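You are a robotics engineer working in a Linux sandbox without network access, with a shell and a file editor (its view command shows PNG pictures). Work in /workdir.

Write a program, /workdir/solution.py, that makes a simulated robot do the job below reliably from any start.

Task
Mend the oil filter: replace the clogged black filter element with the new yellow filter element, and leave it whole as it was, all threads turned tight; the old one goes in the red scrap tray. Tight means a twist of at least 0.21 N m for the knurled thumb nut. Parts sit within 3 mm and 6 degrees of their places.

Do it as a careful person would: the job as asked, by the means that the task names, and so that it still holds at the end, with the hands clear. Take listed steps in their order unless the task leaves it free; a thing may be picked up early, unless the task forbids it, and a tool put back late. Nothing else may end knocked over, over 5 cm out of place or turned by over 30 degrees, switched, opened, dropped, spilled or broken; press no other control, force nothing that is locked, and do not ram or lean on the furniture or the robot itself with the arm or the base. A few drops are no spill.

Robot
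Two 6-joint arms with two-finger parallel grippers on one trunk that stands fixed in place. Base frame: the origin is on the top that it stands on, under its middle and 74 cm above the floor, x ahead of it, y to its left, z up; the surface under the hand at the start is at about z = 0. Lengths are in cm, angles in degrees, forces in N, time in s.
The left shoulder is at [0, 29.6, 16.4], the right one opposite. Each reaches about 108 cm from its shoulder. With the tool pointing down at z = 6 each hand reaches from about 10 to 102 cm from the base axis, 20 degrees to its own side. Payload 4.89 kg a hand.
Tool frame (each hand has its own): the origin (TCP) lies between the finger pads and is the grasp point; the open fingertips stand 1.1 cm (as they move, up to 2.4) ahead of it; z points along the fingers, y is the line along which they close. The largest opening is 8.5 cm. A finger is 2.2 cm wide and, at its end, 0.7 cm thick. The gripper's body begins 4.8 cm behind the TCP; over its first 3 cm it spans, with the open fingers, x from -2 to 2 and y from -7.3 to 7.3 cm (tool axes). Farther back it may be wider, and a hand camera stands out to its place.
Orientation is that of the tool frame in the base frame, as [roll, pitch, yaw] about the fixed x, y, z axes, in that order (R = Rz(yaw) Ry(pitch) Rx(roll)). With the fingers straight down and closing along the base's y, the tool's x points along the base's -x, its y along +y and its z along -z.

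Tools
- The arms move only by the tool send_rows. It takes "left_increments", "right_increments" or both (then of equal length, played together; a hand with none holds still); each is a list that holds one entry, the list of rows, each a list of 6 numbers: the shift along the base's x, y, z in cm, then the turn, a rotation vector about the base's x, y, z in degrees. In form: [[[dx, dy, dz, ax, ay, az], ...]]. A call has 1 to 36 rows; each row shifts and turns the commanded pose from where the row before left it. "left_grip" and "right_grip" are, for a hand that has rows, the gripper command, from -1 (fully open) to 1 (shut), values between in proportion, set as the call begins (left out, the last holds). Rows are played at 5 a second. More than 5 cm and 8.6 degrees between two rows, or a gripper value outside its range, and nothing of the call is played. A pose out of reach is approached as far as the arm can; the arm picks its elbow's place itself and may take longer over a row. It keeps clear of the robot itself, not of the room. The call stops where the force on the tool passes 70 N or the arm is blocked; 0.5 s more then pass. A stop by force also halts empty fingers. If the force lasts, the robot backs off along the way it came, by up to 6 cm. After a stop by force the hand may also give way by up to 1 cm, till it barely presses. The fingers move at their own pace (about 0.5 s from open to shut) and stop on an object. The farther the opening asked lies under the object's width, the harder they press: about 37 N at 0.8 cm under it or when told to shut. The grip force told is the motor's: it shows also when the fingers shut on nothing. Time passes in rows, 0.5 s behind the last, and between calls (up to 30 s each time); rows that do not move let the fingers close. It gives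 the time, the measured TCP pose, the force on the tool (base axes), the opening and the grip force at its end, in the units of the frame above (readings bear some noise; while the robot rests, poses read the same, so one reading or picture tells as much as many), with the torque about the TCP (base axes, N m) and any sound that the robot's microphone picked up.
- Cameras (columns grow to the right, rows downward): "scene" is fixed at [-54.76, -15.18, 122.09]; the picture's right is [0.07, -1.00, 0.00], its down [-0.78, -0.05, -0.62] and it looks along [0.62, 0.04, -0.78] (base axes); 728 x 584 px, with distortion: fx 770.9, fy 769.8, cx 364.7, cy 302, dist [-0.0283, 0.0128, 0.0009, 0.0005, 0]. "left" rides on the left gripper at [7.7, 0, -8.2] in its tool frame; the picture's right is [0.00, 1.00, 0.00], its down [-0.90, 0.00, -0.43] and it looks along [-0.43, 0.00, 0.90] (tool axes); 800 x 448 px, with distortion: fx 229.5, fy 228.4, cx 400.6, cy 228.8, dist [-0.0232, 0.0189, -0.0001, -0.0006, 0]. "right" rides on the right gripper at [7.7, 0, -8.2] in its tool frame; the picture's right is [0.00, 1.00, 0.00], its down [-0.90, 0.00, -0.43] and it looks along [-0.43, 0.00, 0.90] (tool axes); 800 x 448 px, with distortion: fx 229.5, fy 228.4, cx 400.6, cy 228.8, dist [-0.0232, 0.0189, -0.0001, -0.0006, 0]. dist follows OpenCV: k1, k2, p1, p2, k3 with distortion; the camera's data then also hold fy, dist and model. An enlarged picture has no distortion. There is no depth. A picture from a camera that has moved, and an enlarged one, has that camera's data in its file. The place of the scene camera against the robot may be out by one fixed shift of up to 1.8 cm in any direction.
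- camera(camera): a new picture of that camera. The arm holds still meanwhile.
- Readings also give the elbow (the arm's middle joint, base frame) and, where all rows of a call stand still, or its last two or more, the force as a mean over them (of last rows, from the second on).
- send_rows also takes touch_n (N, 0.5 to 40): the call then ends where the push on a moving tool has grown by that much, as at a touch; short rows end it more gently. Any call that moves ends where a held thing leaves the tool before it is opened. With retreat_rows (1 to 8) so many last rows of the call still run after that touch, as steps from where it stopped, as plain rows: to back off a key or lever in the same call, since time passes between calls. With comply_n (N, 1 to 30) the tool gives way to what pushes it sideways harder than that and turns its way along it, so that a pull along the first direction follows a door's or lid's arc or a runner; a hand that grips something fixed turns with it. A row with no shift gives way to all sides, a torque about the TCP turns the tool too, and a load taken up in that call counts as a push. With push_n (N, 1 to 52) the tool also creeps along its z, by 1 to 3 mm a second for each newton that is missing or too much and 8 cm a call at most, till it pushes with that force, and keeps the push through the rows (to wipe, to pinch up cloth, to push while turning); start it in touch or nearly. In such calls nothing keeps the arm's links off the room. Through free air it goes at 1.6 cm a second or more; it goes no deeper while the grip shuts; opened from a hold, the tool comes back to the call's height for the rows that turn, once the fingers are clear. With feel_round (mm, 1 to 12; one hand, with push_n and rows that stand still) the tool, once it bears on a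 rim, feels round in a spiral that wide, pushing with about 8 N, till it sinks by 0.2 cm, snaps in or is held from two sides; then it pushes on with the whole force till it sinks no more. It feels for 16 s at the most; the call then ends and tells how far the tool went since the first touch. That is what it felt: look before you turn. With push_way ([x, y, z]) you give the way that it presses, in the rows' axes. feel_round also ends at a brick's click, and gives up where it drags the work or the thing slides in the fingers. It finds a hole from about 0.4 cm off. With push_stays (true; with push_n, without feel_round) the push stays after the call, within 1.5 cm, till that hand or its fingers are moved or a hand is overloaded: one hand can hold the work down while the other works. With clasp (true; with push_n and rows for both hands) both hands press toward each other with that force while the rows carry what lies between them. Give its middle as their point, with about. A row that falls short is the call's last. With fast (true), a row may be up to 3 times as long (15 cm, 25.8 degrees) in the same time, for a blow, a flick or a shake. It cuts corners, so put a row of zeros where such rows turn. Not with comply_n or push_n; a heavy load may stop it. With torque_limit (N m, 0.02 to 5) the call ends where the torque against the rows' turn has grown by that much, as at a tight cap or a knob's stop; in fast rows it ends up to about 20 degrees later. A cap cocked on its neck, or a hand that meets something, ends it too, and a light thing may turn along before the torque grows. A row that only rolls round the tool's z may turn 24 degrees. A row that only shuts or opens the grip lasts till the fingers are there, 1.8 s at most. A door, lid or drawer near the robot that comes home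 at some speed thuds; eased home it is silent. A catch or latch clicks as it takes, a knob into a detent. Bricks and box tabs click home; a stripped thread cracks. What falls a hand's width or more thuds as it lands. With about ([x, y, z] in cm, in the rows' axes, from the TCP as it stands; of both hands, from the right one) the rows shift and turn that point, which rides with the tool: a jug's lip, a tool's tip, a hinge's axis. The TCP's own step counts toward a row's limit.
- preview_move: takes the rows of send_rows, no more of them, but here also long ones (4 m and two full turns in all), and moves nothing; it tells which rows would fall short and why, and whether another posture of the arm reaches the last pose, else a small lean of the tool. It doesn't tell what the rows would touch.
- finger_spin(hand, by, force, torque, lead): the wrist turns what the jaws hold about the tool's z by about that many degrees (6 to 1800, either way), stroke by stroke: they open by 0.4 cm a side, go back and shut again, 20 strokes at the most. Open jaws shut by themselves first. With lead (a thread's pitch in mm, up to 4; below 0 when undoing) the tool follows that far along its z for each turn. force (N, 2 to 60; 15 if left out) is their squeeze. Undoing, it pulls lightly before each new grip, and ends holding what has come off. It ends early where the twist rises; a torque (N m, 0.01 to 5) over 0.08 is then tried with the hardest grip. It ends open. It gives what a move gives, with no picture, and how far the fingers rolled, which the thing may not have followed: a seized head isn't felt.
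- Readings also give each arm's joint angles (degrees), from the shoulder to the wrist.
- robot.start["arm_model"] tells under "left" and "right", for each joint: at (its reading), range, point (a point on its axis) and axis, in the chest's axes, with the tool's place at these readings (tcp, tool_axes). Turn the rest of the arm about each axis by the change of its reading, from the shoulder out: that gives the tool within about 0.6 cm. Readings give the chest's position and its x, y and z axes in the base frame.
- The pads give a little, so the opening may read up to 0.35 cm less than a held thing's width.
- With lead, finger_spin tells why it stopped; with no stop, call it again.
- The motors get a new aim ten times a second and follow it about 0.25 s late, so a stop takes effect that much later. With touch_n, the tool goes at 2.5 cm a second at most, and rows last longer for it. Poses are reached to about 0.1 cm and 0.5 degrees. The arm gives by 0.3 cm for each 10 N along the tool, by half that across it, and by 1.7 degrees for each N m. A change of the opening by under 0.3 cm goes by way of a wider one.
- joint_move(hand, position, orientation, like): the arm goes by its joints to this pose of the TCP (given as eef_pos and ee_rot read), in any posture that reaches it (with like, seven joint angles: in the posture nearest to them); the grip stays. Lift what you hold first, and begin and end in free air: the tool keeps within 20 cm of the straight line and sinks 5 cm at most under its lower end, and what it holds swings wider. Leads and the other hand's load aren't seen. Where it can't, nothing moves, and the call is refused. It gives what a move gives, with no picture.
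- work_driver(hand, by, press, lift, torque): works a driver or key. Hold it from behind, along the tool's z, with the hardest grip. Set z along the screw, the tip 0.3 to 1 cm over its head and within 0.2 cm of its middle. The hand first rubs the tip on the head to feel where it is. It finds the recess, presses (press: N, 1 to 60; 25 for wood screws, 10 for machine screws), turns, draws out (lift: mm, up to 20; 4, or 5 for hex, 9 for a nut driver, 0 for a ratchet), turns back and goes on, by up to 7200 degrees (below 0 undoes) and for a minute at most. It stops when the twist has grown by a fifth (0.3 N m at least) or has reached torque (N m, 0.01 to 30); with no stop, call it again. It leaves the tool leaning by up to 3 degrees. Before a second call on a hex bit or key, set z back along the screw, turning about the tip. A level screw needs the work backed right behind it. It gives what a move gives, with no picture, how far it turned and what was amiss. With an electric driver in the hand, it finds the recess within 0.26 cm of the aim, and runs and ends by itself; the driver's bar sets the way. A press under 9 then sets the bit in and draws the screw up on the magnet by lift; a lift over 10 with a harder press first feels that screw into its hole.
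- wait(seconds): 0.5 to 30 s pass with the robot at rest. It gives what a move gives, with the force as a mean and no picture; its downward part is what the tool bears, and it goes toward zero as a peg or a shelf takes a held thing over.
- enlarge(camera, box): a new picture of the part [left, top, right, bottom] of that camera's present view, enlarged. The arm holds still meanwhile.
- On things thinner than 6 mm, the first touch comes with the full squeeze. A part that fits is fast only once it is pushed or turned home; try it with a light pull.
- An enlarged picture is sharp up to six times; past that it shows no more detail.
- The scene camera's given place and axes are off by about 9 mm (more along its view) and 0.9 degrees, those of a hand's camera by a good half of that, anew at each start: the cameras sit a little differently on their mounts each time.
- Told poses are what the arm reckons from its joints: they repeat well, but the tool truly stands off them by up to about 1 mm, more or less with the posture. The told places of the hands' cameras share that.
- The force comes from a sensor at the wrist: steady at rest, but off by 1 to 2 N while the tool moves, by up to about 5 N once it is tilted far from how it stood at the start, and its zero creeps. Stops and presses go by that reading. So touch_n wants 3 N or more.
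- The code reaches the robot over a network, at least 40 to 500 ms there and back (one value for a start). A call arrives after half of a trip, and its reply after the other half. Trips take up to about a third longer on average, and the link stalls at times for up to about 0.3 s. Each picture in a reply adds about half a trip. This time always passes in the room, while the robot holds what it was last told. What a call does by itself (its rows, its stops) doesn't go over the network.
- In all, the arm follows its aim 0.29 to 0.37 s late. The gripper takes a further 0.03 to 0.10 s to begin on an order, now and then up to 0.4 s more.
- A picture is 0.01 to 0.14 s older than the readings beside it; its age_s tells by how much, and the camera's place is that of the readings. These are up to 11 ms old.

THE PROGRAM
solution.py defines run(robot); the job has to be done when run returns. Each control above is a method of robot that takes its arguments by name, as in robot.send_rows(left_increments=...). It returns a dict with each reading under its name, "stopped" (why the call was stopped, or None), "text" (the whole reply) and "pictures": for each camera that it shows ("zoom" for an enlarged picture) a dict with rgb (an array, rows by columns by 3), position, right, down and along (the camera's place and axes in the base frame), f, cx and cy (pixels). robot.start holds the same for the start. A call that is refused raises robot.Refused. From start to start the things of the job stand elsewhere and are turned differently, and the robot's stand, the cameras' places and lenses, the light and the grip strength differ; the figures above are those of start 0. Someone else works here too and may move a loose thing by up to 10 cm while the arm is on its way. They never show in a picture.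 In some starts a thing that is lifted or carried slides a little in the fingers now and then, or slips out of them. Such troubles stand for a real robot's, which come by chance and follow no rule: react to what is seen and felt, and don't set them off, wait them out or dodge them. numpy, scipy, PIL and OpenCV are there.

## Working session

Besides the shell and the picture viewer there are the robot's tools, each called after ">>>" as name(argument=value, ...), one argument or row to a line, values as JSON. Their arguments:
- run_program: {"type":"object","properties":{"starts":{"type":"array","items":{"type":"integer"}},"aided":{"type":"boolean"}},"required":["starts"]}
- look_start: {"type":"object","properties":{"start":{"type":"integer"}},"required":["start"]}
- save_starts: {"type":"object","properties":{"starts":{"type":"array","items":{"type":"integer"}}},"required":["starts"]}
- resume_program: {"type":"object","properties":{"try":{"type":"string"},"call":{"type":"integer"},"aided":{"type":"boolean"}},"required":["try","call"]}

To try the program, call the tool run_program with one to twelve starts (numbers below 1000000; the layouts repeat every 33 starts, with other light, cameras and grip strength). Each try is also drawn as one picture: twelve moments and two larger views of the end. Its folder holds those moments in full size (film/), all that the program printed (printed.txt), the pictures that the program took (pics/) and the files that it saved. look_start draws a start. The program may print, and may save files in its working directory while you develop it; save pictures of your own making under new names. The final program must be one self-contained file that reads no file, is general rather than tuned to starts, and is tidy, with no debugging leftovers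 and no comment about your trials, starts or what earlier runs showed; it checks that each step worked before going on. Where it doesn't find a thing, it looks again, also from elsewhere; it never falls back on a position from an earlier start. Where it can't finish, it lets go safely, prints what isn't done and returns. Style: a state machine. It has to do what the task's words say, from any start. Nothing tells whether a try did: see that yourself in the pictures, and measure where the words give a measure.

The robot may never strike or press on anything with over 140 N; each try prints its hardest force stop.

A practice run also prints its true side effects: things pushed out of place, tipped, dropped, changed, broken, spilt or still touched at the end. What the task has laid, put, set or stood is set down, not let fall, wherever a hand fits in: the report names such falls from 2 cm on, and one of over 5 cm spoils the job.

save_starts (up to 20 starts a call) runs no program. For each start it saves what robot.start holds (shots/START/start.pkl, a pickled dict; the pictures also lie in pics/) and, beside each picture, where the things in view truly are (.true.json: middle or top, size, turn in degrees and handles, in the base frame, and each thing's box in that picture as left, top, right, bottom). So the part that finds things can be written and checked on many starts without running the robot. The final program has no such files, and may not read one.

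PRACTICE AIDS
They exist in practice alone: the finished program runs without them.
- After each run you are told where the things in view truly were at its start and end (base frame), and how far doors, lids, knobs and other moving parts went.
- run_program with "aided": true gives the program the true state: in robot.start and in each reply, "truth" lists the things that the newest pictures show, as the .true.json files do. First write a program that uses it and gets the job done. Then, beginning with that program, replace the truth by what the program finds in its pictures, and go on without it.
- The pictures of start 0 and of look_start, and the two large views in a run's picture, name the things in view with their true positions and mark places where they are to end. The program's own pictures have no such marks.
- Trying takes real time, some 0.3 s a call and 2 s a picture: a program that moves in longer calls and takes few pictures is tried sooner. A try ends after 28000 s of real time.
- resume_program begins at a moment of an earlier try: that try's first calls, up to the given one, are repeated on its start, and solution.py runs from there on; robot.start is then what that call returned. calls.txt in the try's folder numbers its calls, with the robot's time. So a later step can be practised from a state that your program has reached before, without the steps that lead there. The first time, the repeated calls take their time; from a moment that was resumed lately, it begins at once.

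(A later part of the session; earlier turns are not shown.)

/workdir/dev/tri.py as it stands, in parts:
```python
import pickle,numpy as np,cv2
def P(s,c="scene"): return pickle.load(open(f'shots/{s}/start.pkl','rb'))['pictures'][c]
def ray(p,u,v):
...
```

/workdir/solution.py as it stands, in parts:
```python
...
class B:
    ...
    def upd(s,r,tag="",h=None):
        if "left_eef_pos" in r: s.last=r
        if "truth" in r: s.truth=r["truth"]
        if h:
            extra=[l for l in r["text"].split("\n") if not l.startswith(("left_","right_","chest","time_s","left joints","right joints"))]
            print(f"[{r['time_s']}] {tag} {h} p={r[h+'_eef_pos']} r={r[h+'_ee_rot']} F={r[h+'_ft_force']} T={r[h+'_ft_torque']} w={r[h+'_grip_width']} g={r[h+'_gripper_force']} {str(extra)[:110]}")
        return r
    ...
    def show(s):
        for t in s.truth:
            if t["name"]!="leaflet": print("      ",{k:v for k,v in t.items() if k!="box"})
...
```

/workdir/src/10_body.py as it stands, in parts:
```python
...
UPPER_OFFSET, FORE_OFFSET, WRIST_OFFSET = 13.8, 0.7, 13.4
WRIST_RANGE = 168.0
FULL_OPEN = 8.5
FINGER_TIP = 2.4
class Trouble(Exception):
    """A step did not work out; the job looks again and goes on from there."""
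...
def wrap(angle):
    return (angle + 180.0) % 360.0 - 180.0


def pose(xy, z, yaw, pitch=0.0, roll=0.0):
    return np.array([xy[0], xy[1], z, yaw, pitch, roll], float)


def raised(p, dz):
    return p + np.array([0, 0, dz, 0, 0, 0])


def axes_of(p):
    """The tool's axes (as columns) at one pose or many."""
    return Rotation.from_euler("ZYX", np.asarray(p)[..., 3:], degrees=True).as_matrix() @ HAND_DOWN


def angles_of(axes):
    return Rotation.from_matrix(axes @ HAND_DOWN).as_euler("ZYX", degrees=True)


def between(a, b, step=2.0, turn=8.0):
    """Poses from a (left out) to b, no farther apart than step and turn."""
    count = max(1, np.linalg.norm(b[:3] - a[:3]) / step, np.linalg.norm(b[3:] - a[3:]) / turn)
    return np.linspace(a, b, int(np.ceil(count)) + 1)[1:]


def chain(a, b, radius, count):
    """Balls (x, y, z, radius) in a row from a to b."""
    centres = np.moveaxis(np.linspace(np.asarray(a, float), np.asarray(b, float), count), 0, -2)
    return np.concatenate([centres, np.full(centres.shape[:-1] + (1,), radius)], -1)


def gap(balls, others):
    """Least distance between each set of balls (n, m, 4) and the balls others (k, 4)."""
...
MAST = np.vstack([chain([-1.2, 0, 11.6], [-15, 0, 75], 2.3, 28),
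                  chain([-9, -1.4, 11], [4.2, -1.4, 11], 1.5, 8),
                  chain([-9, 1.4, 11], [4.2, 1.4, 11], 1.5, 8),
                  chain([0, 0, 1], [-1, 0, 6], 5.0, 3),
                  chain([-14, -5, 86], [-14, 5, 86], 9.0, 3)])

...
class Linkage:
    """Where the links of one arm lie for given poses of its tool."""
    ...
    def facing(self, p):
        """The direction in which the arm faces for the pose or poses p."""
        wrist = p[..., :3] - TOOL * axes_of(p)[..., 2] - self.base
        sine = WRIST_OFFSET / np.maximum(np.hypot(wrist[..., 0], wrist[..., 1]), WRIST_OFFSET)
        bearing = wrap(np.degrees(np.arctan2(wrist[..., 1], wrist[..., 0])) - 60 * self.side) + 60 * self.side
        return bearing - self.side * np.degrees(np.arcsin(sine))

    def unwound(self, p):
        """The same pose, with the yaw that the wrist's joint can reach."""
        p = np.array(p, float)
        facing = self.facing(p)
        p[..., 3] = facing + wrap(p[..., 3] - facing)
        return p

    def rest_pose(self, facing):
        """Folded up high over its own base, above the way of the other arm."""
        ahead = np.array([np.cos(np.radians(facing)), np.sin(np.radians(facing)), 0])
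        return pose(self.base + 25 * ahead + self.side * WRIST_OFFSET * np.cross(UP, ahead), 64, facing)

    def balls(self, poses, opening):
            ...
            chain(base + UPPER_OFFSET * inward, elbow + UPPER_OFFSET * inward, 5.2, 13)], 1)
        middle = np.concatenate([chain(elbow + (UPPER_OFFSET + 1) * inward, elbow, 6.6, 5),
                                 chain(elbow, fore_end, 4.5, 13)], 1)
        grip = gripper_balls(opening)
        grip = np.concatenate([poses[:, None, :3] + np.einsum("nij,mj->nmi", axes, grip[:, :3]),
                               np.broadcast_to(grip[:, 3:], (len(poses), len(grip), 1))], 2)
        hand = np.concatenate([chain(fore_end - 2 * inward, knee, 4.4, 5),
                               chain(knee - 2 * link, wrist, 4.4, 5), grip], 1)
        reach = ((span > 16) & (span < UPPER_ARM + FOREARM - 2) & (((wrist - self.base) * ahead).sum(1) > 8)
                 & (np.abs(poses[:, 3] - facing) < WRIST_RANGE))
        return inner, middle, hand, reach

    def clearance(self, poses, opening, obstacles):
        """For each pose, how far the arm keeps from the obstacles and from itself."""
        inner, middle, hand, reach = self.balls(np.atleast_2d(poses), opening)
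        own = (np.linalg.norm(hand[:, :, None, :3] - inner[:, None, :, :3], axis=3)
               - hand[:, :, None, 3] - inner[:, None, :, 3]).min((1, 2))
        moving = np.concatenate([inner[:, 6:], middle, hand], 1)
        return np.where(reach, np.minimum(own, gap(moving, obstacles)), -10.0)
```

```bash
cd /workdir; df -h . | tail -1; sed -i 's/chain(\[-14, -5, 86\], \[-14, 5, 86\], 9.0, 3)/chain([-14, -2.5, 84], [-14, 2.5, 84], 7.0, 3)/' src/10_body.py
cat > src/20_hand.py <<'EOF'


class Hand:
    """One arm: its moves, its readings and its camera."""

    def __init__(self, robot, name):
        self.robot, self.name = robot, name
        base = np.add(robot.start["arm_model"][name]["point"][0], robot.start["chest position"])
        self.links = Linkage(base, 1 if name == "right" else -1)
        self.reading = robot.start
        self.aim = self.measured()
        self.opening = FULL_OPEN
        self.resting = None
        self.mount = np.zeros(6)
        self.calibrated = False
        self.load = None

    def read(self, what):
        return np.array(self.reading[f"{self.name}_{what}"], float)

    def measured(self):
        axes = Rotation.from_euler("xyz", self.read("ee_rot"), degrees=True).as_matrix()
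        return self.links.unwound(np.r_[self.read("eef_pos"), angles_of(axes)])

    def balls(self):
        return np.concatenate(self.links.balls(self.aim[None], self.opening)[:3], 1)[0]

    def play(self, poses, opening=None, pause=0, still=0, **options):
        """Go through the poses; returns why the arm stopped short, or None.

        pause and still are rows at rest before and after the move.
        """
        poses = [self.aim] * pause + list(poses)
        poses = np.array([self.aim] + poses + poses[-1:] * still)
        if opening is not None:
            options[f"{self.name}_grip"] = 1 - 2 * opening / FULL_OPEN
            self.opening = opening or self.opening
        axes = axes_of(poses)
        turns = Rotation.from_matrix(axes[1:] @ axes[:-1].transpose(0, 2, 1)).as_rotvec(degrees=True)
        rows = np.hstack([np.diff(poses[:, :3], axis=0), turns]).round(6)
        for part in np.array_split(np.arange(len(rows)), -(-len(rows) // 36)):
            self.reading = self.robot.send_rows(**{f"{self.name}_increments": [rows[part].tolist()]}, **options)
            options.pop(f"{self.name}_grip", None)
            stopped = self.reading["stopped"]
            self.aim = poses[part[-1] + 1]
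            if stopped or np.abs(self.measured() - self.aim)[:3].max() > 1.0:
                self.aim = self.measured()
                return stopped or "fell short"
        return None

    def move(self, goal, step=3.0, **options):
        """A straight move that has to get there."""
        stopped = self.play(between(self.aim, goal, step), **options)
        if stopped:
            raise Trouble(f"the {self.name} arm stopped: {stopped}")

    def settle(self, goal, within=0.04):
        """Move to goal and trim off what the joints' friction leaves over."""
        self.move(goal)
        for _ in range(3):
            error = goal - self.measured()
            if np.abs(error[:2]).max() < within and np.abs(error[4:]).max() < 0.35:
                break
            self.move(self.aim + 0.9 * error)

    def feel(self, dz, force=4.0, step=0.5):
        """Move up or down till something is felt; returns whether it was."""
        return self.play(between(self.aim, raised(self.aim, dz), step), touch_n=force) is not None

    def open(self, opening):
        self.play([self.aim], opening=min(opening, FULL_OPEN))
        self.load = None

    def shut(self):
        self.play([self.aim], opening=0)
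        self.opening = float(self.read("grip_width"))
        return self.opening

    def rest(self):
        """Stand still for a moment and take fresh readings."""
        self.reading = self.robot.wait(seconds=0.5)

    def route(self, goal, obstacles):
        """A clear way to goal: straight if possible, else by one point in between."""
        start = self.aim

        def way(*points):
            legs = zip((start,) + points, points + (goal,))
            return np.vstack([between(a, b, 3.0) for a, b in legs])

        ends = self.links.clearance(np.array([start, goal]), self.opening, obstacles).min()
        enough = min(3.0, ends - 0.3)
        ways = [way()]
        spots = [(x, y) for x in range(14, 45, 6) for y in range(-36, 31, 6)]
        spots.sort(key=lambda xy: np.linalg.norm(xy - start[:2]) + np.linalg.norm(xy - goal[:2]))
        for xy in spots:
            middle = np.r_[xy, (start[2:] + goal[2:]) / 2]
            ways += [way(middle), way(np.r_[middle[:3], start[3:]], np.r_[middle[:3], goal[3:]])]
        best, best_clearance = None, min(0.0, enough)
        for poses in ways:
            clearance = self.links.clearance(poses, self.opening, obstacles).min()
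            if clearance > best_clearance:
                best, best_clearance = poses, clearance
            if clearance >= enough:
                break
        if best is None:
            raise Trouble(f"no clear way for the {self.name} arm")
        return best

    def view(self):
        return View(self.robot.camera(camera=self.name)["pictures"][self.name], self.mount)

    def close_view(self, points):
        """An enlarged picture of the region in which these points show."""
        pixels = self.whole_view().project(points)
        width, height = self.whole_view().size
        low, high = pixels.min(0), pixels.max(0)
        half = np.maximum((high - low) / 2, (40, 36))
        middle = np.clip((low + high) / 2, (40, 36), (width - 40, height - 36))
        box = np.clip(np.r_[middle - half, middle + half], 0, (width, height) * 2)
        reply = self.robot.enlarge(camera=self.name, box=[int(v) for v in box])
        return View(reply["pictures"]["zoom"], self.mount)

    def whole_view(self):
        """The geometry of the camera's present view, without a picture."""
        start, picture = self.robot.start, dict(self.robot.start["pictures"][self.name])
        then = Rotation.from_euler("xyz", start[f"{self.name}_ee_rot"], degrees=True).as_matrix()
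        now = self.measured()
        turn = axes_of(now) @ then.T
        picture["position"] = now[:3] + turn @ (picture["position"] - np.array(start[f"{self.name}_eef_pos"]))
        picture.update({axis: turn @ picture[axis] for axis in ("right", "down", "along")})
        return View(picture, self.mount)
EOF
cat > src/30_see.py <<'EOF'


class View:
    """A picture with its camera; mount corrects the camera's told shift and turn."""

    def __init__(self, picture, mount=np.zeros(6)):
        self.picture = picture
        self.rgb = picture["rgb"]
        self.size = self.rgb.shape[1::-1]
        told = np.array([picture["right"], picture["down"], picture["along"]], float)
        self.axes = Rotation.from_rotvec(mount[3:], degrees=True).as_matrix() @ told
        self.position = picture["position"] + mount[:3] @ told
        self.focal = np.array([picture["f"], picture.get("fy", picture["f"])])
        self.centre = np.array([picture["cx"], picture["cy"]])
        self.dist = np.array(picture.get("dist", np.zeros(5)), float)

    def project(self, points):
        local = (np.asarray(points, float) - self.position) @ self.axes.T
        flat = np.clip(local[..., :2] / np.maximum(local[..., 2:], 0.1), -4, 4)
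        x, y = flat[..., 0], flat[..., 1]
        k1, k2, p1, p2, k3 = self.dist
        r2 = x * x + y * y
        radial = 1 + r2 * (k1 + r2 * (k2 + r2 * k3))
        bent = np.stack([x * radial + 2 * p1 * x * y + p2 * (r2 + 2 * x * x),
                         y * radial + 2 * p2 * x * y + p1 * (r2 + 2 * y * y)], -1)
        return bent * self.focal + self.centre

    def on_level(self, pixels, z):
        """The points at height z that show at these pixels."""
        flat = (np.asarray(pixels, float).reshape(-1, 1, 2) - self.centre) / self.focal
        flat = cv2.undistortPoints(flat, np.eye(3), self.dist).reshape(-1, 2)
        rays = np.c_[flat, np.ones(len(flat))] @ self.axes
        return self.position + rays * ((z - self.position[2]) / np.minimum(rays[:, 2], -0.05))[:, None]
EOF
cat > dev/aided1.py <<'EOF'

import json
LOG=[]
class Spy:
    def __init__(s,robot): s.r=robot; s.start=robot.start; s.Refused=robot.Refused; s.truth=robot.start.get("truth"); s.tag=""; s.last=robot.start
    def __getattr__(s,n):
        f=getattr(s.r,n)
        def g(**k):
            r=f(**k)
            if "truth" in r: s.truth=r["truth"]
            if "time_s" in r: s.last=r
            if r.get("pictures"):
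                LOG.append(dict(tag=s.tag,cam=k["camera"],kind=n,truth=s.truth,read={a:b for a,b in s.last.items() if a.endswith(("pos","rot","width"))}))
            extra=[l for l in r["text"].split("\n") if not l.startswith(("left_","right_","chest","time_s","left joints","right joints"))]
            if "time_s" in r and extra and "changed by as much" not in str(extra): print("   !",r["time_s"],s.tag,str(extra)[:250])
            return r
        return g
TRAVEL=19.8
class Job:
    def __init__(s,robot):
        s.r=robot; s.R=Hand(robot,"right"); s.L=Hand(robot,"left"); s.things={}
    def T(s,n):
        for t in s.r.truth:
            if n in t["name"]: return t
    def other(s,h): return s.L if h is s.R else s.R
    def thing_balls(s,skip=()):
        b=[np.zeros((0,4))]
        for n,(xy,r,hh) in s.things.items():
            if n not in skip: b.append(chain([*xy,min(r,hh/2)],[*xy,max(hh-r,hh/2)],r,3))
        return np.vstack(b)
    def obs(s,h,skip=()): return np.vstack([MAST,s.other(h).balls(),s.thing_balls(skip)])
    def travel(s,h,goal,skip=()):
        if h.resting is not None:
            s.park(h,float(np.clip(h.links.facing(goal)*h.links.side,45,75))*h.links.side); h.resting=None
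        st=h.play(h.route(goal,s.obs(h,skip)))
        if st: raise Trouble(st)
    def park(s,h,f):
        if h.resting is None:
            f0=float(np.clip(h.links.facing(h.aim)*h.links.side,45 if h is s.L else -20,75))*h.links.side
            s.travel(h,h.links.rest_pose(f0)); h.resting=f0
        if abs(f-h.resting)>1:
            st=h.play([h.links.rest_pose(a) for a in np.linspace(h.resting,f,int(abs(f-h.resting)/6)+2)[1:]])
            if st: raise Trouble(st)
            h.resting=f
    def choose(s,h,xy,z,w,skip=(),prefer=0):
        o=s.other(h); best=None
        yaws=np.arange(-180,180,15.)
        P=h.links.unwound(np.array([pose(xy,zz,y) for y in yaws for zz in np.linspace(z,TRAVEL+2,4)]))
        base=h.links.clearance(P,w,np.vstack([MAST,s.thing_balls(skip)]))
        for f in ((-45,-60,-75,-90) if o is s.L else (45,60,75,90,-60,-75,-90)):
            ob=np.concatenate(o.links.balls(o.links.rest_pose(f)[None],8.5)[:3],1)[0]
            c=np.minimum(base,h.links.clearance(P,w,ob)).reshape(len(yaws),4).min(1)
            sc=np.minimum(c,4)-0.004*abs(wrap(yaws-prefer))-(0.5 if f!=o.resting else 0)
            k=sc.argmax()
            if best is None or sc[k]>best[0]: best=(sc[k],c[k],P[4*k,3],f)
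        return best[1:]
    def look(s,h,n,tag,xy=None,z=None):
        s.r.tag=tag; m=h.measured()
        if xy is None: xy=m[:2]; z=(m[2]-{"nut":2.5}.get(n,4.8),m[2]+{"nut":-0.7,"hous":3}.get(n,1))
        r={"nut":1.6,"hous":2.9}.get(n,2.2)+1.2
        h.close_view(np.array([[xy[0]+r*np.cos(a),xy[1]+r*np.sin(a),zz] for a in np.arange(12)*np.pi/6 for zz in z]))
        t=s.T(n); m=h.measured()
        if t and h.load: print("   in hand",tag,np.round(np.array(t["centre"])-m[:3],2),t["tilt"],h.read("grip_width"))
        elif not t: print("   unseen",tag)
        return t
    def hover(s,h,n,xy,z,w,skip,prefer=0):
        c,yaw,f=s.choose(h,xy,z,w,skip,prefer); print("  choose",h.name,n,round(c,1),yaw,f)
        s.park(s.other(h),f); s.travel(h,pose(xy,TRAVEL,yaw),skip); return yaw
    def pick(s,h,n,full,H,rad,g,foot=0):
        xy=s.things[n][0] if foot==0 else s.stud
        w=min(2*rad+2.4,8.5)
        yaw=s.hover(h,n,xy,foot+g,w,(n,"filter") if foot else (n,),s.yaw if foot else 0)
        if abs(h.opening-w)>.1: h.open(w)
        for k in range(3):
            s.r.tag="hover "+n; h.view(); t=s.T(n)
            if t and not foot and np.linalg.norm(np.array(t["centre"][:2])-xy)>0.7:
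                print("  MOVED",n,xy,t["centre"],t["tilt"]); xy=np.array(t["centre"][:2]); s.things[n]=(xy,rad,H)
                if h is s.R and s.choose(h,xy,g,w,(n,))[0]<2: raise Trouble("out of reach")
                yaw=s.hover(h,n,xy,foot+g,w,(n,))
            else: break
        t=s.look(h,n,"far "+n,xy,(foot,foot+H))
        if t["tilt"]>10: raise Trouble("fallen")
        if not foot:
            h.move(pose(xy,H+4.5,yaw))
            t=s.look(h,n,"near "+n,xy,(foot,foot+H))
            if np.linalg.norm(np.array(t["centre"][:2])-xy)>0.7: print("  MOVED LATE",n,xy,t["centre"])
            xy=np.array(t["centre"][:2])
        h.settle(pose(xy,h.aim[2],yaw))
        if h.feel(foot+g-h.aim[2],5,1.0): raise Trouble("bumped")
        h.shut(); h.load=n; s.things.pop(n,None)
        s.look(h,n,"gripped "+n)
        if h.feel(TRAVEL-h.aim[2],10,1.0): raise Trouble("stuck")
        s.held(h,n,"lifted ")
    def held(s,h,n,tag):
        t=s.look(h,n,tag+n)
        if h.read("grip_width")<2: s.r.tag="lost "+n; h.view(); print(s.T(n)); raise Trouble("lost "+n)
        return t
    def put(s,h,n,xy,floor,H,rad,g):
        yaw=s.hover(h,n,xy,floor+g,2*rad+2,("tray",) if floor else ())
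        t=s.held(h,n,"carried ")
        h.move(pose(xy,floor+g+2,yaw))
        h.feel(-3,3.5,0.3); print("  down at",h.measured()[2]-g); h.open(2*rad+2); s.things[n]=(np.array(xy),rad,H)
        h.move(pose(xy,TRAVEL,yaw)); t=s.look(h,n,"left "+n,xy,(floor,floor+H)); print("  left",t["centre"],t["tilt"],xy)
    def spot(s,rad,hands,near):
        lf=s.leaf; a=np.radians(lf["yaw"]+90); nrm=np.array([np.cos(a),np.sin(a)]); C=[]
        for x in range(8,50,2):
            for y in range(-36,30,2):
                p=np.array([x,y],float)
                d=min([np.linalg.norm(p-q)-(8.5 if n=="filter" else r) for n,(q,r,_) in s.things.items()]+[(np.array(lf["centre"][:2])-p)@nrm-9.7])
                if d>rad+2.5: C.append((np.linalg.norm(p-near),x,y))
        for _,x,y in sorted(C):
            if all(s.choose(h,(x,y),2.5,8)[0]>2.5 for h in hands): return np.array([x,y],float)
    def fit(s,n,H,rad,g,seat):
        h=s.R; s.hover(h,n,s.stud,seat+g,2*rad+2,("filter",),s.yaw)
        t=s.held(h,n,"carried "); off=np.array(t["centre"])-h.measured()[:3]
        h.settle(pose(s.stud-off[:2],13.9+H/2-off[2],h.aim[3]))
        t=s.held(h,n,"aimed ")
        h.feel(seat-13.9-0.6,4,0.4)
        t=s.held(h,n,"down "); print("  seat",t["foot_top_z"],t["centre"],h.read("ft_force"))
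    def go(s):
        R,L=s.R,s.L
        for h in (L,R): h.move(pose(h.aim,max(h.aim[2],38),0))
        s.park(L,-60)
        s.travel(R,pose((30,-14),38,0)); s.r.tag="survey"; R.view()
        s.travel(R,pose((21,-3),36,0)); R.view(); L.view(); s.leaf=s.T("leaflet")
        s.stud=np.array(s.T("nut")["centre"][:2]); s.things["filter"]=(s.stud,3.5,13.7)
        s.things["yellow"]=(np.array(s.T("yellow")["centre"][:2]),2.2,5.8)
        t=s.T("tray"); tray=np.array(t.get("top",t.get("centre"))[:2]); s.things["tray"]=(tray,9,-12)
        if s.choose(R,s.things["yellow"][0],4.8,6.8,("yellow",))[0]<3:
            sp=s.spot(2.2,(R,L),s.things["yellow"][0]); print("relay",sp)
            s.pick(L,"yellow","",5.8,2.2,4.8); s.put(L,"yellow",sp,0,5.8,2.2,4.8)
        c,s.yaw,f=s.choose(R,s.stud,9,8.2,("filter",)); s.park(L,f)
        s.travel(R,pose(s.stud,TRAVEL+2,s.yaw)); R.open(5)
        ys=R.links.facing(R.aim)+np.arange(-160,161,5.)
        c=R.links.clearance(np.array([pose(s.stud,14.4,y) for y in ys]),5,s.obs(R,("filter",)))
        lab,_=ndimage.label(c>2.5); ok=ys[lab==np.bincount(lab[lab>0]).argmax()]; lo,hi=ok[0],ok[-1]; print("arc",lo,hi,s.yaw)
        for y,z,d in ((lo,24,3),((2*lo+hi)/3,18,0),((lo+2*hi)/3,26,-2),(hi,18,0)):
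            s.travel(R,pose(s.stud+[3*(z>20),d],z,y)); s.look(R,"nut","calib",s.stud,(12,13.7))
        A=[];B=[]
        for y in (lo+90,lo):
            R.settle(pose(s.stud,R.aim[2],y)); R.feel(14.4-R.aim[2],5); R.shut(); m=R.measured()
            a=axes_of(m)[:2,1]; A.append(a); B.append(a@m[:2]); R.load="nut"; s.look(R,"nut","gauge nut"); R.open(4.8)
        s.stud=np.linalg.solve(A,B); print("stud",s.stud,s.T("nut")["centre"])
        R.settle(pose(s.stud,14.4,lo)); turned=0
        for k in range(20):
            f0=R.read("ft_force")[2]
            end=R.aim+[0,0,(hi-lo)/360*0.125,hi-lo,0,0]
            R.play(np.vstack([between(R.aim,end,turn=20),[raised(end,0.25)]]),opening=0,pause=5,still=3); turned+=hi-lo
            pull=f0-R.read("ft_force")[2]; print("  undo",turned,round(pull,1),R.measured()[:3],R.read("grip_width"))
            if pull<2.5: break
            R.play([end],opening=4.8,still=3)
            R.play(between(end,end-[0,0,0,hi-lo,0,0],turn=22))
        R.load="nut"; R.opening=3.2; R.feel(TRAVEL-R.aim[2],8,1.0); s.held(R,"nut","lifted ")
        s.put(R,"nut",s.spot(1.6,(R,),s.stud),0,1.7,1.6,2.5)
        s.pick(R,"hous","",7.8,2.9,4.8,4.2); s.put(R,"hous",s.spot(2.9,(R,),s.stud),0,7.8,2.9,4.8)
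        s.pick(R,"black","",5.8,2.2,4.8,4.2); s.put(R,"black",tray,0.4,5.8,2.2,4.8)
        s.pick(R,"yellow","",5.8,2.2,4.8); s.fit("yellow",5.8,2.2,4.8,4.2); R.open(6.6); R.move(pose(R.aim,TRAVEL,R.aim[3]))
        print("  sits",s.look(R,"yellow","fitted yellow",s.stud,(4.2,10))["centre"])
        s.pick(R,"hous","",7.8,2.9,4.8); s.fit("hous",7.8,2.9,4.8,4.2); R.open(8.2); R.move(pose(R.aim,TRAVEL,R.aim[3]))
        print("  sits",s.look(R,"hous","fitted hous",s.stud,(4.2,12))["centre"])
        s.pick(R,"nut","",1.7,1.6,2.5); s.yaw=hi; 
        s.travel(R,pose(s.stud,TRAVEL,hi),("filter",)); t=s.held(R,"nut","carried "); off=np.array(t["centre"])-R.measured()[:3]
        R.settle(pose(s.stud-off[:2],13.9+.85-off[2],hi)); s.held(R,"nut","aimed "); R.feel(-1.6,3.5,0.2); t=s.held(R,"nut","down "); print("  seat",t["foot_top_z"])
        R.move(raised(R.aim,-0.1)); turned=0
        for k in range(20):
            f0=R.read("ft_force")[2]
            end=R.aim-[0,0,(hi-lo)/360*0.125,hi-lo,0,0]
            y0=R.aim[3]; st=R.play(between(R.aim,end,turn=20),torque_limit=0.12,still=2); turned+=y0-R.aim[3]
            print("  screw",turned,R.measured()[:3],R.read("ft_force"),R.read("ft_torque"),R.read("grip_width"))
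            if st: break
            if k==0:
                R.play([raised(end,0.35)],still=3); print("  pull",R.read("ft_force")); R.play([end])
            R.open(4.8); R.play(between(R.aim,pose(s.stud,R.aim[2],hi),turn=22)); R.shut()
        R.open(4.8); R.play(between(R.aim,pose(s.stud,14.4,(hi+lo)/2),turn=22)); R.rest(); t0=R.read("ft_torque")[2]; R.shut()
        for k in range(20):
            R.play([R.aim-[0,0,0,3,0,0]],still=2); tq=R.read("ft_torque")[2]-t0; print("  tq",round(tq,2),R.read("grip_width"),R.read("gripper_force"))
            if tq>0.32: break
        R.open(5); R.move(pose(R.aim,TRAVEL,R.aim[3])); print(s.look(R,"nut","fitted nut",s.stud,(12,13.7)))
def run(robot):
    sp=Spy(robot)
    try: Job(sp).go()
    except Trouble as e: print("TROUBLE",e,sp.tag)
    finally: json.dump(LOG,open("log.json","w"))
EOF
cat src/10_body.py src/20_hand.py src/30_see.py dev/aided1.py > solution.py; python3 -c "import solution"
```

```text
/dev/vda        252G  1.7G   80G   2% /
```

>>> run_program(
  starts=[17,2],
  aided=true,
)

```text
start 17: the program ran to its end; ended at 40 s after 21 calls; force stops 0; side effects: none; picture: runs/010_start17/film.png
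truly, at the start (base frame, cm): yellow filter element middle [-0.3, -30.4, 2.9], turned -120.0 degrees; blue filter housing middle [6.0, -10.0, 8.1], turned -90.0 degrees; knurled thumb nut middle [6.0, -10.0, 12.8], turned -90.0 degrees; red scrap tray top [12.9, 16.2, 0.4], turned -103.0 degrees; leaflet middle [37.1, -14.9, 13.3], turned -91.0 degrees
truly, at the end (base frame, cm): yellow filter element middle [-0.3, -30.4, 2.9], turned -120.0 degrees; blue filter housing middle [6.0, -10.0, 8.1], turned -90.0 degrees; knurled thumb nut middle [6.0, -10.0, 12.8], turned -90.0 degrees; red scrap tray top [12.9, 16.2, 0.4], turned -103.0 degrees; leaflet middle [37.1, -14.9, 13.3], turned -91.0 degrees
   ! 1.2  ['head pan, tilt: [-22.5, 61.9]']
   ! 2.2  ['head pan, tilt: [-22.5, 61.9]']
   ! 6.3  ['head pan, tilt: [-22.5, 61.9]']
   ! 7.7  ['head pan, tilt: [-22.5, 61.9]']
   ! 11.1  ['head pan, tilt: [-22.5, 61.9]']
   ! 13.0 survey ['head pan, tilt: [-22.5, 61.9]']
relay [ 18. -18.]
  choose left yellow 1.2 -15.0 -90
   ! 18.6 survey ['head pan, tilt: [-22.5, 61.9]']
   ! 24.1 survey ['head pan, tilt: [-22.5, 61.9]']
   ! 25.5 survey ['head pan, tilt: [-22.5, 61.9]']
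   ! 33.7 survey ['head pan, tilt: [-22.5, 61.9]']
   ! 34.9 survey ['head pan, tilt: [-22.5, 61.9]']
   ! 36.8 far yellow ['head pan, tilt: [-22.5, 61.9]']
   ! 37.9 near yellow ['head pan, tilt: [-22.5, 61.9]']
   ! 38.9 near yellow ['head pan, tilt: [-22.5, 61.9]']
   ! 40.2 near yellow ["left hand out of reach, approached as far as the arm can: row 2 (row 2: the arm would meet the robot's body; short by 0.9 cm and 0.0 degrees)", 'head pan, tilt: [-22.5, 61.9]']
TROUBLE bumped near yellow

start 2: the program ran to its end; ended at 281 s after 138 calls; force stops 0; side effects: of nut is still touched; picture: runs/010_start2/film.png
truly, at the start (base frame, cm): yellow filter element middle [6.6, -21.1, 2.9], turned 73.0 degrees; blue filter housing middle [11.0, 0.0, 8.1], turned -90.0 degrees; knurled thumb nut middle [11.0, 0.0, 12.8], turned -90.0 degrees; leaflet middle [35.4, -13.0, 13.3], turned -87.0 degrees
truly, at the end (base frame, cm): yellow filter element middle [7.8, -14.0, 2.9], turned 74.0 degrees; blue filter housing middle [11.0, 0.0, 8.1], turned -90.0 degrees; knurled thumb nut middle [11.0, 0.0, 13.5], turned -90.0 degrees; red scrap tray top [9.1, 17.5, 0.4], turned -70.0 degrees; red scrap tray middle [9.1, 17.5, 1.4], turned -70.0 degrees; leaflet middle [35.4, -13.0, 13.3], turned -87.0 degrees
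relay [  8. -14.]
  choose left yellow 6.0 0.0 60
   in hand gripped yellow [-0.03 -0.01 -2.03] 0 4.29
   in hand lifted yellow [-0.02  0.05 -2.04] 0 4.29
  choose left yellow 3.2 0.0 60
   in hand carried yellow [-0.05 -0.05 -2.05] 0 4.29
  down at 0.1200000000000001
  left [7.8, -14.0, 2.9] 0 [  8. -14.]
arc 134.72186212950723 224.72186212950723 179.99999999999997
   in hand gauge nut [ 0.04  0.   -1.8 ] 0 3.07
   in hand gauge nut [ 0.02 -0.04 -1.75] 0 3.07
stud [10.98996482  0.02996573] [11.0, 0.0, 12.8]
  undo 90.0 7.1 [10.97  0.05 14.58] 3.07
  undo 180.0 5.2 [10.98  0.06 14.67] 3.07
  undo 270.0 8.9 [11.01  0.09 14.67] 3.07
  undo 360.0 7.0 [11.03  0.11 14.76] 3.07
  undo 450.0 9.0 [10.99  0.08 14.78] 3.07
  undo 540.0 4.9 [11.    0.09 14.88] 3.07
  undo 630.0 5.4 [11.02  0.11 14.91] 3.07
  undo 720.0 6.0 [11.    0.07 14.95] 3.07
  undo 810.0 5.9 [10.98  0.05 14.99] 3.07
  undo 900.0 8.4 [10.99  0.08 15.04] 3.07
  undo 990.0 8.0 [11.02  0.08 15.1 ] 3.07
  undo 1080.0 5.8 [11.    0.08 15.15] 3.07
  undo 1170.0 8.4 [11.    0.07 15.18] 3.07
  undo 1260.0 6.5 [11.02  0.1  15.27] 3.07
  undo 1350.0 5.2 [10.99  0.07 15.31] 3.07
  undo 1440.0 6.2 [10.99  0.07 15.39] 3.07
  undo 1530.0 5.8 [10.97  0.04 15.42] 3.07
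  undo 1620.0 9.5 [10.96  0.04 15.44] 3.07
  undo 1710.0 6.3 [11.01  0.1  15.49] 3.07
  undo 1800.0 5.9 [10.99  0.06 15.58] 3.07
   in hand lifted nut [ 0.01  0.   -6.81] 0 4.85
  choose right nut 3.9 -15.0 -45
   in hand carried nut [-4.97 11.97 -6.77] 0 4.85
  down at -0.3799999999999999
  left [11.0, 0.0, 13.5] 0 [ 16. -12.]
  choose right hous 4.5 180.0 -45
TROUBLE bumped far hous
```

```bash
cd /workdir; sed -i 's/"left joints","right joints"))\]/"left joints","right joints","head pan"))]/' dev/aided1.py; cat > dev/probe.py <<'EOF'

import re
def run(robot):
    sp=Spy(robot); s=Job(sp); R,L=s.R,s.L
    for h in (L,R): h.move(pose(h.aim,max(h.aim[2],38),0))
    s.park(L,-60)
    out=[]
    def probe(h,via,a,b,tag):
        poses=np.vstack([h.aim]+via+[a]+list(np.linspace(a,b,29)[1:]))
        axes=axes_of(poses)
        turns=Rotation.from_matrix(axes[1:]@axes[:-1].transpose(0,2,1)).as_rotvec(degrees=True)
        rows=np.hstack([np.diff(poses[:,:3],axis=0),turns])
        t=robot.preview_move(**{h.name+"_increments":[rows.tolist()]})["text"]
        m=re.search(r"rows? (\d+)",t); k=int(m.group(1)) if m else None
        if len(out)<2 or (k and "body" not in t): print(t[:400])
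        p=poses[k] if k else b
        i,mm,hd,rc=h.links.balls(p[None],h.opening); o=s.other(h).balls()
        cm=[gap(x,MAST)[0] for x in (mm,hd[:,:10],hd[:,10:16],hd[:,16:23],hd[:,23:26],hd[:,26:])]
        co=[gap(x,o)[0] for x in (mm,hd[:,:10],hd[:,10:16],hd[:,16:23],hd[:,23:26],hd[:,26:])]
        own=gap(hd,i[0])[0]
        names=["fore","wrist","knuckle","body","cam","finger"]
        print(tag,"k",k,p[:4].round(1),"mast",names[np.argmin(cm)],round(min(cm),1),"other",names[np.argmin(co)],round(min(co),1),"own",round(own,1))
        out.append(dict(h=h.name,p=p.tolist(),k=k,w=h.opening,o=s.other(h).aim.tolist()))
    s.travel(R,pose((22,-4),25,60)); R.open(4.8)
    for z in (9,14.4):
        for y in (-60,0,45,90,135,180):
            probe(R,[],pose((18,0),z,y),pose((4,0),z,y),"Rx")
    for y in (-60,-20,30,90,150):
        probe(R,[],pose((10,-16),14.4,y),pose((0,-2),14.4,y),"Rd")
    for y in (0,60,120):
        probe(R,[],pose((20,-14),4.8,y),pose((12,-26),4.8,y),"Rown")
    probe(R,[],pose((28,-26),4.8,0),pose((18,-34),4.8,0),"Rown")
    for y in (0,90,180):
        probe(R,[pose((20,15),20,y)],pose((8,17),5.2,y),pose((4,31),5.2,y),"Rtray")
    s.park(R,-75)
    s.travel(L,pose((10,-15),25,-60)); L.open(6.8)
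    for f in (-75,-90,-60,75):
        s.park(R,f)
        for y in (-15,-60,-105,-150) if f==-75 else (-15,-105):
            x=(-0.3,-30.4) if f<0 else (8.2,-26.9)
            probe(L,[],pose(x,19,y),pose(x,5,y),f"L{f}")
    json.dump(out,open("probe.json","w"))
EOF
cat src/10_body.py src/20_hand.py src/30_see.py dev/aided1.py dev/probe.py > solution.py
```

```text
(no output)
```

>>> run_program(
  starts=[17],
  aided=true,
)

```text
start 17: the program crashed; ended at 36 s after 46 calls; force stops 0; side effects: none; picture: runs/011_start17/film.png
truly, at the start (base frame, cm): yellow filter element middle [-0.3, -30.4, 2.9], turned -120.0 degrees; blue filter housing middle [6.0, -10.0, 8.1], turned -90.0 degrees; knurled thumb nut middle [6.0, -10.0, 12.8], turned -90.0 degrees; red scrap tray top [12.9, 16.2, 0.4], turned -103.0 degrees; leaflet middle [37.1, -14.9, 13.3], turned -91.0 degrees
truly, at the end (base frame, cm): yellow filter element middle [-0.3, -30.4, 2.9], turned -120.0 degrees; blue filter housing middle [6.0, -10.0, 8.1], turned -90.0 degrees; knurled thumb nut middle [6.0, -10.0, 12.8], turned -90.0 degrees; red scrap tray top [12.9, 16.2, 0.4], turned -103.0 degrees; leaflet middle [37.1, -14.9, 13.3], turned -91.0 degrees; red scrap tray middle [12.9, 16.2, 1.4], turned -103.0 degrees
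.5  5.2 90. ] mast fore 6.6 other body 1.5 own 27.9
right hand would fall short: row 23, 24, 25, 26, 27, 28, 29, 30 (row 23: the arm would meet the other arm; short by 0.8 cm and 0.0 degrees; no clear posture reaches the last pose from here)
Rtray k 23 [  5.   27.5   5.2 180. ] mast fore 6.6 other body 1.5 own 27.9
L-75 k 21 [ -0.3 -30.4   9.  -15. ] mast fore 6.1 other knuckle 1.8 own 27.8
left hand would fall short: row 26, 28 (row 26: the arm would meet the other arm; short by 0.5 cm and 0.0 degrees; another posture of the arm reaches the last pose)
L-75 k 26 [ -0.3 -30.4   6.5 -60. ] mast fore 5.3 other body 2.6 own 27.9
L-75 k 21 [  -0.3  -30.4    9.  -105. ] mast fore 6.1 other knuckle 2.0 own 27.8
left hand would fall short: row 2, 3, 4, 5, 6, 7, 8, 9, 10, 11, 12, 13, 14, 15, 16, 17, 18, 19, 20, 21, 22, 23, 24, 25, 26, 27, 28, 29 (row 2: the arm would meet the other arm; short by 0.5 cm and 0.0 degrees; no clear posture reaches the last pose from here)
L-75 k 2 [  -0.3  -30.4   18.5 -150. ] mast fore 8.8 other finger 1.7 own 27.7
L-90 k 21 [ -0.3 -30.4   9.  -15. ] mast fore 6.1 other knuckle 1.8 own 27.8
L-90 k 21 [  -0.3  -30.4    9.  -105. ] mast fore 6.1 other knuckle 2.0 own 27.8
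left hand would fall short: row 1, 2, 3, 4, 5, 6, 7, 8, 9, 10, 11, 12, 13, 14, 15, 16, 17, 18, 19, 20, 21, 22, 23, 24, 25, 26, 27, 28, 29 (row 1: the arm would meet the other arm; short by 19.1 cm and 45.0 degrees; no clear posture reaches the last pose from here)
L-60 k 1 [ -0.3 -30.4  19.  -15. ] mast fore 8.9 other wrist 1.0 own 27.7
left hand would fall short: row 1, 2, 3, 4, 5, 6, 7, 8, 9, 10, 11, 12, 13, 14, 15, 16, 17, 18, 19, 20, 21, 22, 23, 24, 25, 26, 27, 28, 29 (row 1: the arm would meet the other arm; short by 19.1 cm and 45.0 degrees; no clear posture reaches the last pose from here)
L-60 k 1 [  -0.3  -30.4   19.  -105. ] mast fore 8.9 other wrist 1.0 own 27.7
   ! 35.7  ['right hand out of reach, approached as far as the arm can: row 1 (row 1: the arm would meet the other arm; short by 2.5 cm and 5.0 degrees)']
Traceback (most recent call last):
  File "solution.py", line 544, in run
    s.park(R,f)
    ~~~~~~^^^^^
  File "solution.py", line 366, in park
    if st: raise Trouble(st)
           ^^^^^^^^^^^^^^^^^
<run_path>.Trouble: fell short
```

```bash
cd /workdir; head -24 runs/011_start17/printed.txt | cut -c1-420
```

```text
right hand would fall short: row 25, 26, 27, 28, 29 (row 25: the arm would meet the robot's body; short by 0.8 cm and 0.0 degrees; no clear posture reaches the last pose from here)
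Rx k 25 [  6.   0.   9. -60.] mast finger -1.9 other cam 20.3 own 18.1
right hand would fall short: row 20, 21, 22, 23, 24, 25, 26, 27, 28, 29 (row 20: the arm would meet the robot's body; short by 0.8 cm and 0.0 degrees; no clear posture reaches the last pose from here)
Rx k 20 [8.5 0.  9.  0. ] mast cam -1.3 other body 25.2 own 18.2
Rx k 26 [ 5.5  0.   9.  45. ] mast finger -1.6 other body 24.8 own 18.1
Rx k 24 [ 6.5  0.   9.  90. ] mast finger -1.1 other body 24.9 own 18.1
Rx k 26 [  5.5   0.    9.  135. ] mast finger -1.6 other body 24.8 own 18.1
Rx k 27 [  5.   0.   9. 180.] mast finger -0.9 other knuckle 24.7 own 18.1
Rx k 28 [  4.5   0.   14.4 -60. ] mast finger -0.5 other body 19.8 own 20.1
Rx k 22 [ 7.5  0.  14.4  0. ] mast cam -1.2 other body 20.2 own 20.1
Rx k None [ 4.   0.  14.4 45. ] mast finger -0.4 other body 19.8 own 20.2
Rx k 26 [ 5.5  0.  14.4 90. ] mast finger -0.0 other body 19.9 own 20.1
Rx k None [  4.    0.   14.4 135. ] mast finger -0.4 other body 19.8 own 20.2
Rx k None [  4.    0.   14.4 180. ] mast finger -0.1 other body 19.8 own 20.2
Rd k 18 [  3.9  -7.5  14.4 -60. ] mast cam -0.8 other body 24.0 own 16.0
Rd k 22 [  2.5  -5.5  14.4 -20. ] mast cam -1.5 other body 22.7 own 17.2
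Rd k 21 [ 2.9 -6.  14.4 30. ] mast finger 0.6 other body 23.0 own 16.9
Rd k 26 [ 1.1 -3.5 14.4 90. ] mast knuckle -0.7 other body 21.6 own 18.3
Rd k 23 [  2.1  -5.   14.4 150. ] mast finger -0.1 other body 22.4 own 17.5
Rown k 18 [ 15.1 -21.3   4.8   0. ] mast knuckle 16.2 other body 42.0 own 2.6
Rown k 18 [ 15.1 -21.3   4.8  60. ] mast knuckle 16.3 other body 42.0 own 2.6
Rown k 18 [ 15.1 -21.3   4.8 120. ] mast body 17.6 other body 42.0 own 2.6
Rown k 11 [ 24.4 -28.9   4.8   0. ] mast fore 18.9 other fore 37.0 own 1.8
right hand would fall short: row 20, 21, 22, 23, 24, 25, 26, 27, 28, 29, 30 (row 20: the arm would meet the other arm; short by 0.6 cm and 0.0 degrees; no clear posture reaches the last pose from here)
```

```bash
cd /workdir
python3 - <<'EOF'
import re
s=open('src/10_body.py').read()
s=s.replace("(span > 16)","(span > 17)").replace("WRIST_RANGE = 168.0","WRIST_RANGE = 168.0\nARM_MARGIN = 2.4")
s=s.replace('''    def clearance(self''','''    def as_obstacle(self, p):
        """The whole arm at pose p, with the margin that the other arm keeps from it."""
        return np.concatenate(self.balls(p[None], FULL_OPEN)[:3], 1)[0] + [0, 0, 0, ARM_MARGIN]

    def clearance(self''')
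open('src/10_body.py','w').write(s)
s=open('src/20_hand.py').read()
s=s.replace("return np.concatenate(self.links.balls(self.aim[None], self.opening)[:3], 1)[0]","return self.links.as_obstacle(self.aim)").replace("enough = min(3.0,","enough = min(2.0,")
open('src/20_hand.py','w').write(s)
s=open('dev/aided1.py').read()
s=s.replace('''        yaws=np.arange(-180,180,15.)
        P=h.links.unwound(np.array([pose(xy,zz,y) for y in yaws for zz''','''        yaws=np.tile(np.arange(-180,180,15.),len(pitches)); pit=np.repeat(pitches,24)
        P=h.links.unwound(np.array([pose(xy,zz,y,p) for y,p in zip(yaws,pit) for zz''')
s=s.replace("def choose(s,h,xy,z,w,skip=(),prefer=0):","def choose(s,h,xy,z,w,skip=(),prefer=0):\n        pitches=[0] if h is s.R else [s.pitch] if h.load else [0,-12,-22]")
s=s.replace("ob=np.concatenate(o.links.balls(o.links.rest_pose(f)[None],8.5)[:3],1)[0]","ob=o.links.as_obstacle(o.links.rest_pose(f))")
s=s.replace("sc=np.minimum(c,4)-","sc=np.minimum(c,2.5)-0.04*abs(pit)-").replace("P[4*k,3],f)","P[4*k,3:5],f)")
s=s.replace("s.travel(h,pose(xy,TRAVEL,yaw),skip); return yaw","s.travel(h,pose(xy,TRAVEL,*yaw),skip); s.pitch=yaw[1]; return yaw")
s=re.sub(r"(pose\(xy,[^()]*?,)yaw\)",r"\1*yaw)",s)
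s=s.replace("c,s.yaw,f=s.choose","c,(s.yaw,_),f=s.choose").replace("ndimage.label(c>2.5)","ndimage.label(c>0.8)").replace("[0]>2.5 for h","[0]>3 for h").replace("range(20):\n            f0","range(40):\n            f0")
s=s.replace('s.choose(R,s.things["yellow"][0],4.8,6.8,("yellow",))[0]<3','s.choose(R,s.things["yellow"][0],4.8,6.8,("yellow",))[0]<2')
s=s.replace("np.arange(-160,161,5.)","np.arange(-150,151,5.)")
s=s.replace('; print("  undo",turned,round(pull,1),R.measured()[:3],R.read("grip_width"))','').replace("if pull<2.5: break",'if pull<2.5: print("  undone",turned,round(pull,1),R.read("gripper_force")); break')
s=s.replace('''            print("  screw",turned,R.measured()[:3],R.read("ft_force"),R.read("ft_torque"),R.read("grip_width"))
            if st: break''','''            if st: print("  screwed",turned,R.measured()[:3],R.read("ft_force"),R.read("ft_torque"),R.read("grip_width")); break''')
s=s.replace('print("  tq",round(tq,2),R.read("grip_width"),R.read("gripper_force"))','print(round(tq,2),end=" ")')
open('dev/aided1.py','w').write(s)
EOF
grep -n "yaw)" dev/aided1.py | cut -c1-150 | head -0; python3 - <<'EOF'
exec(open('/workdir/src/10_body.py').read())
print(axes_of(pose((0,0),0,0,-20)).round(2))
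EOF
cat src/10_body.py src/20_hand.py src/30_see.py dev/aided1.py > solution.py; python3 -c "import solution"
```

```text
[[-0.94  0.    0.34]
 [ 0.    1.    0.  ]
 [-0.34  0.   -0.94]]
```

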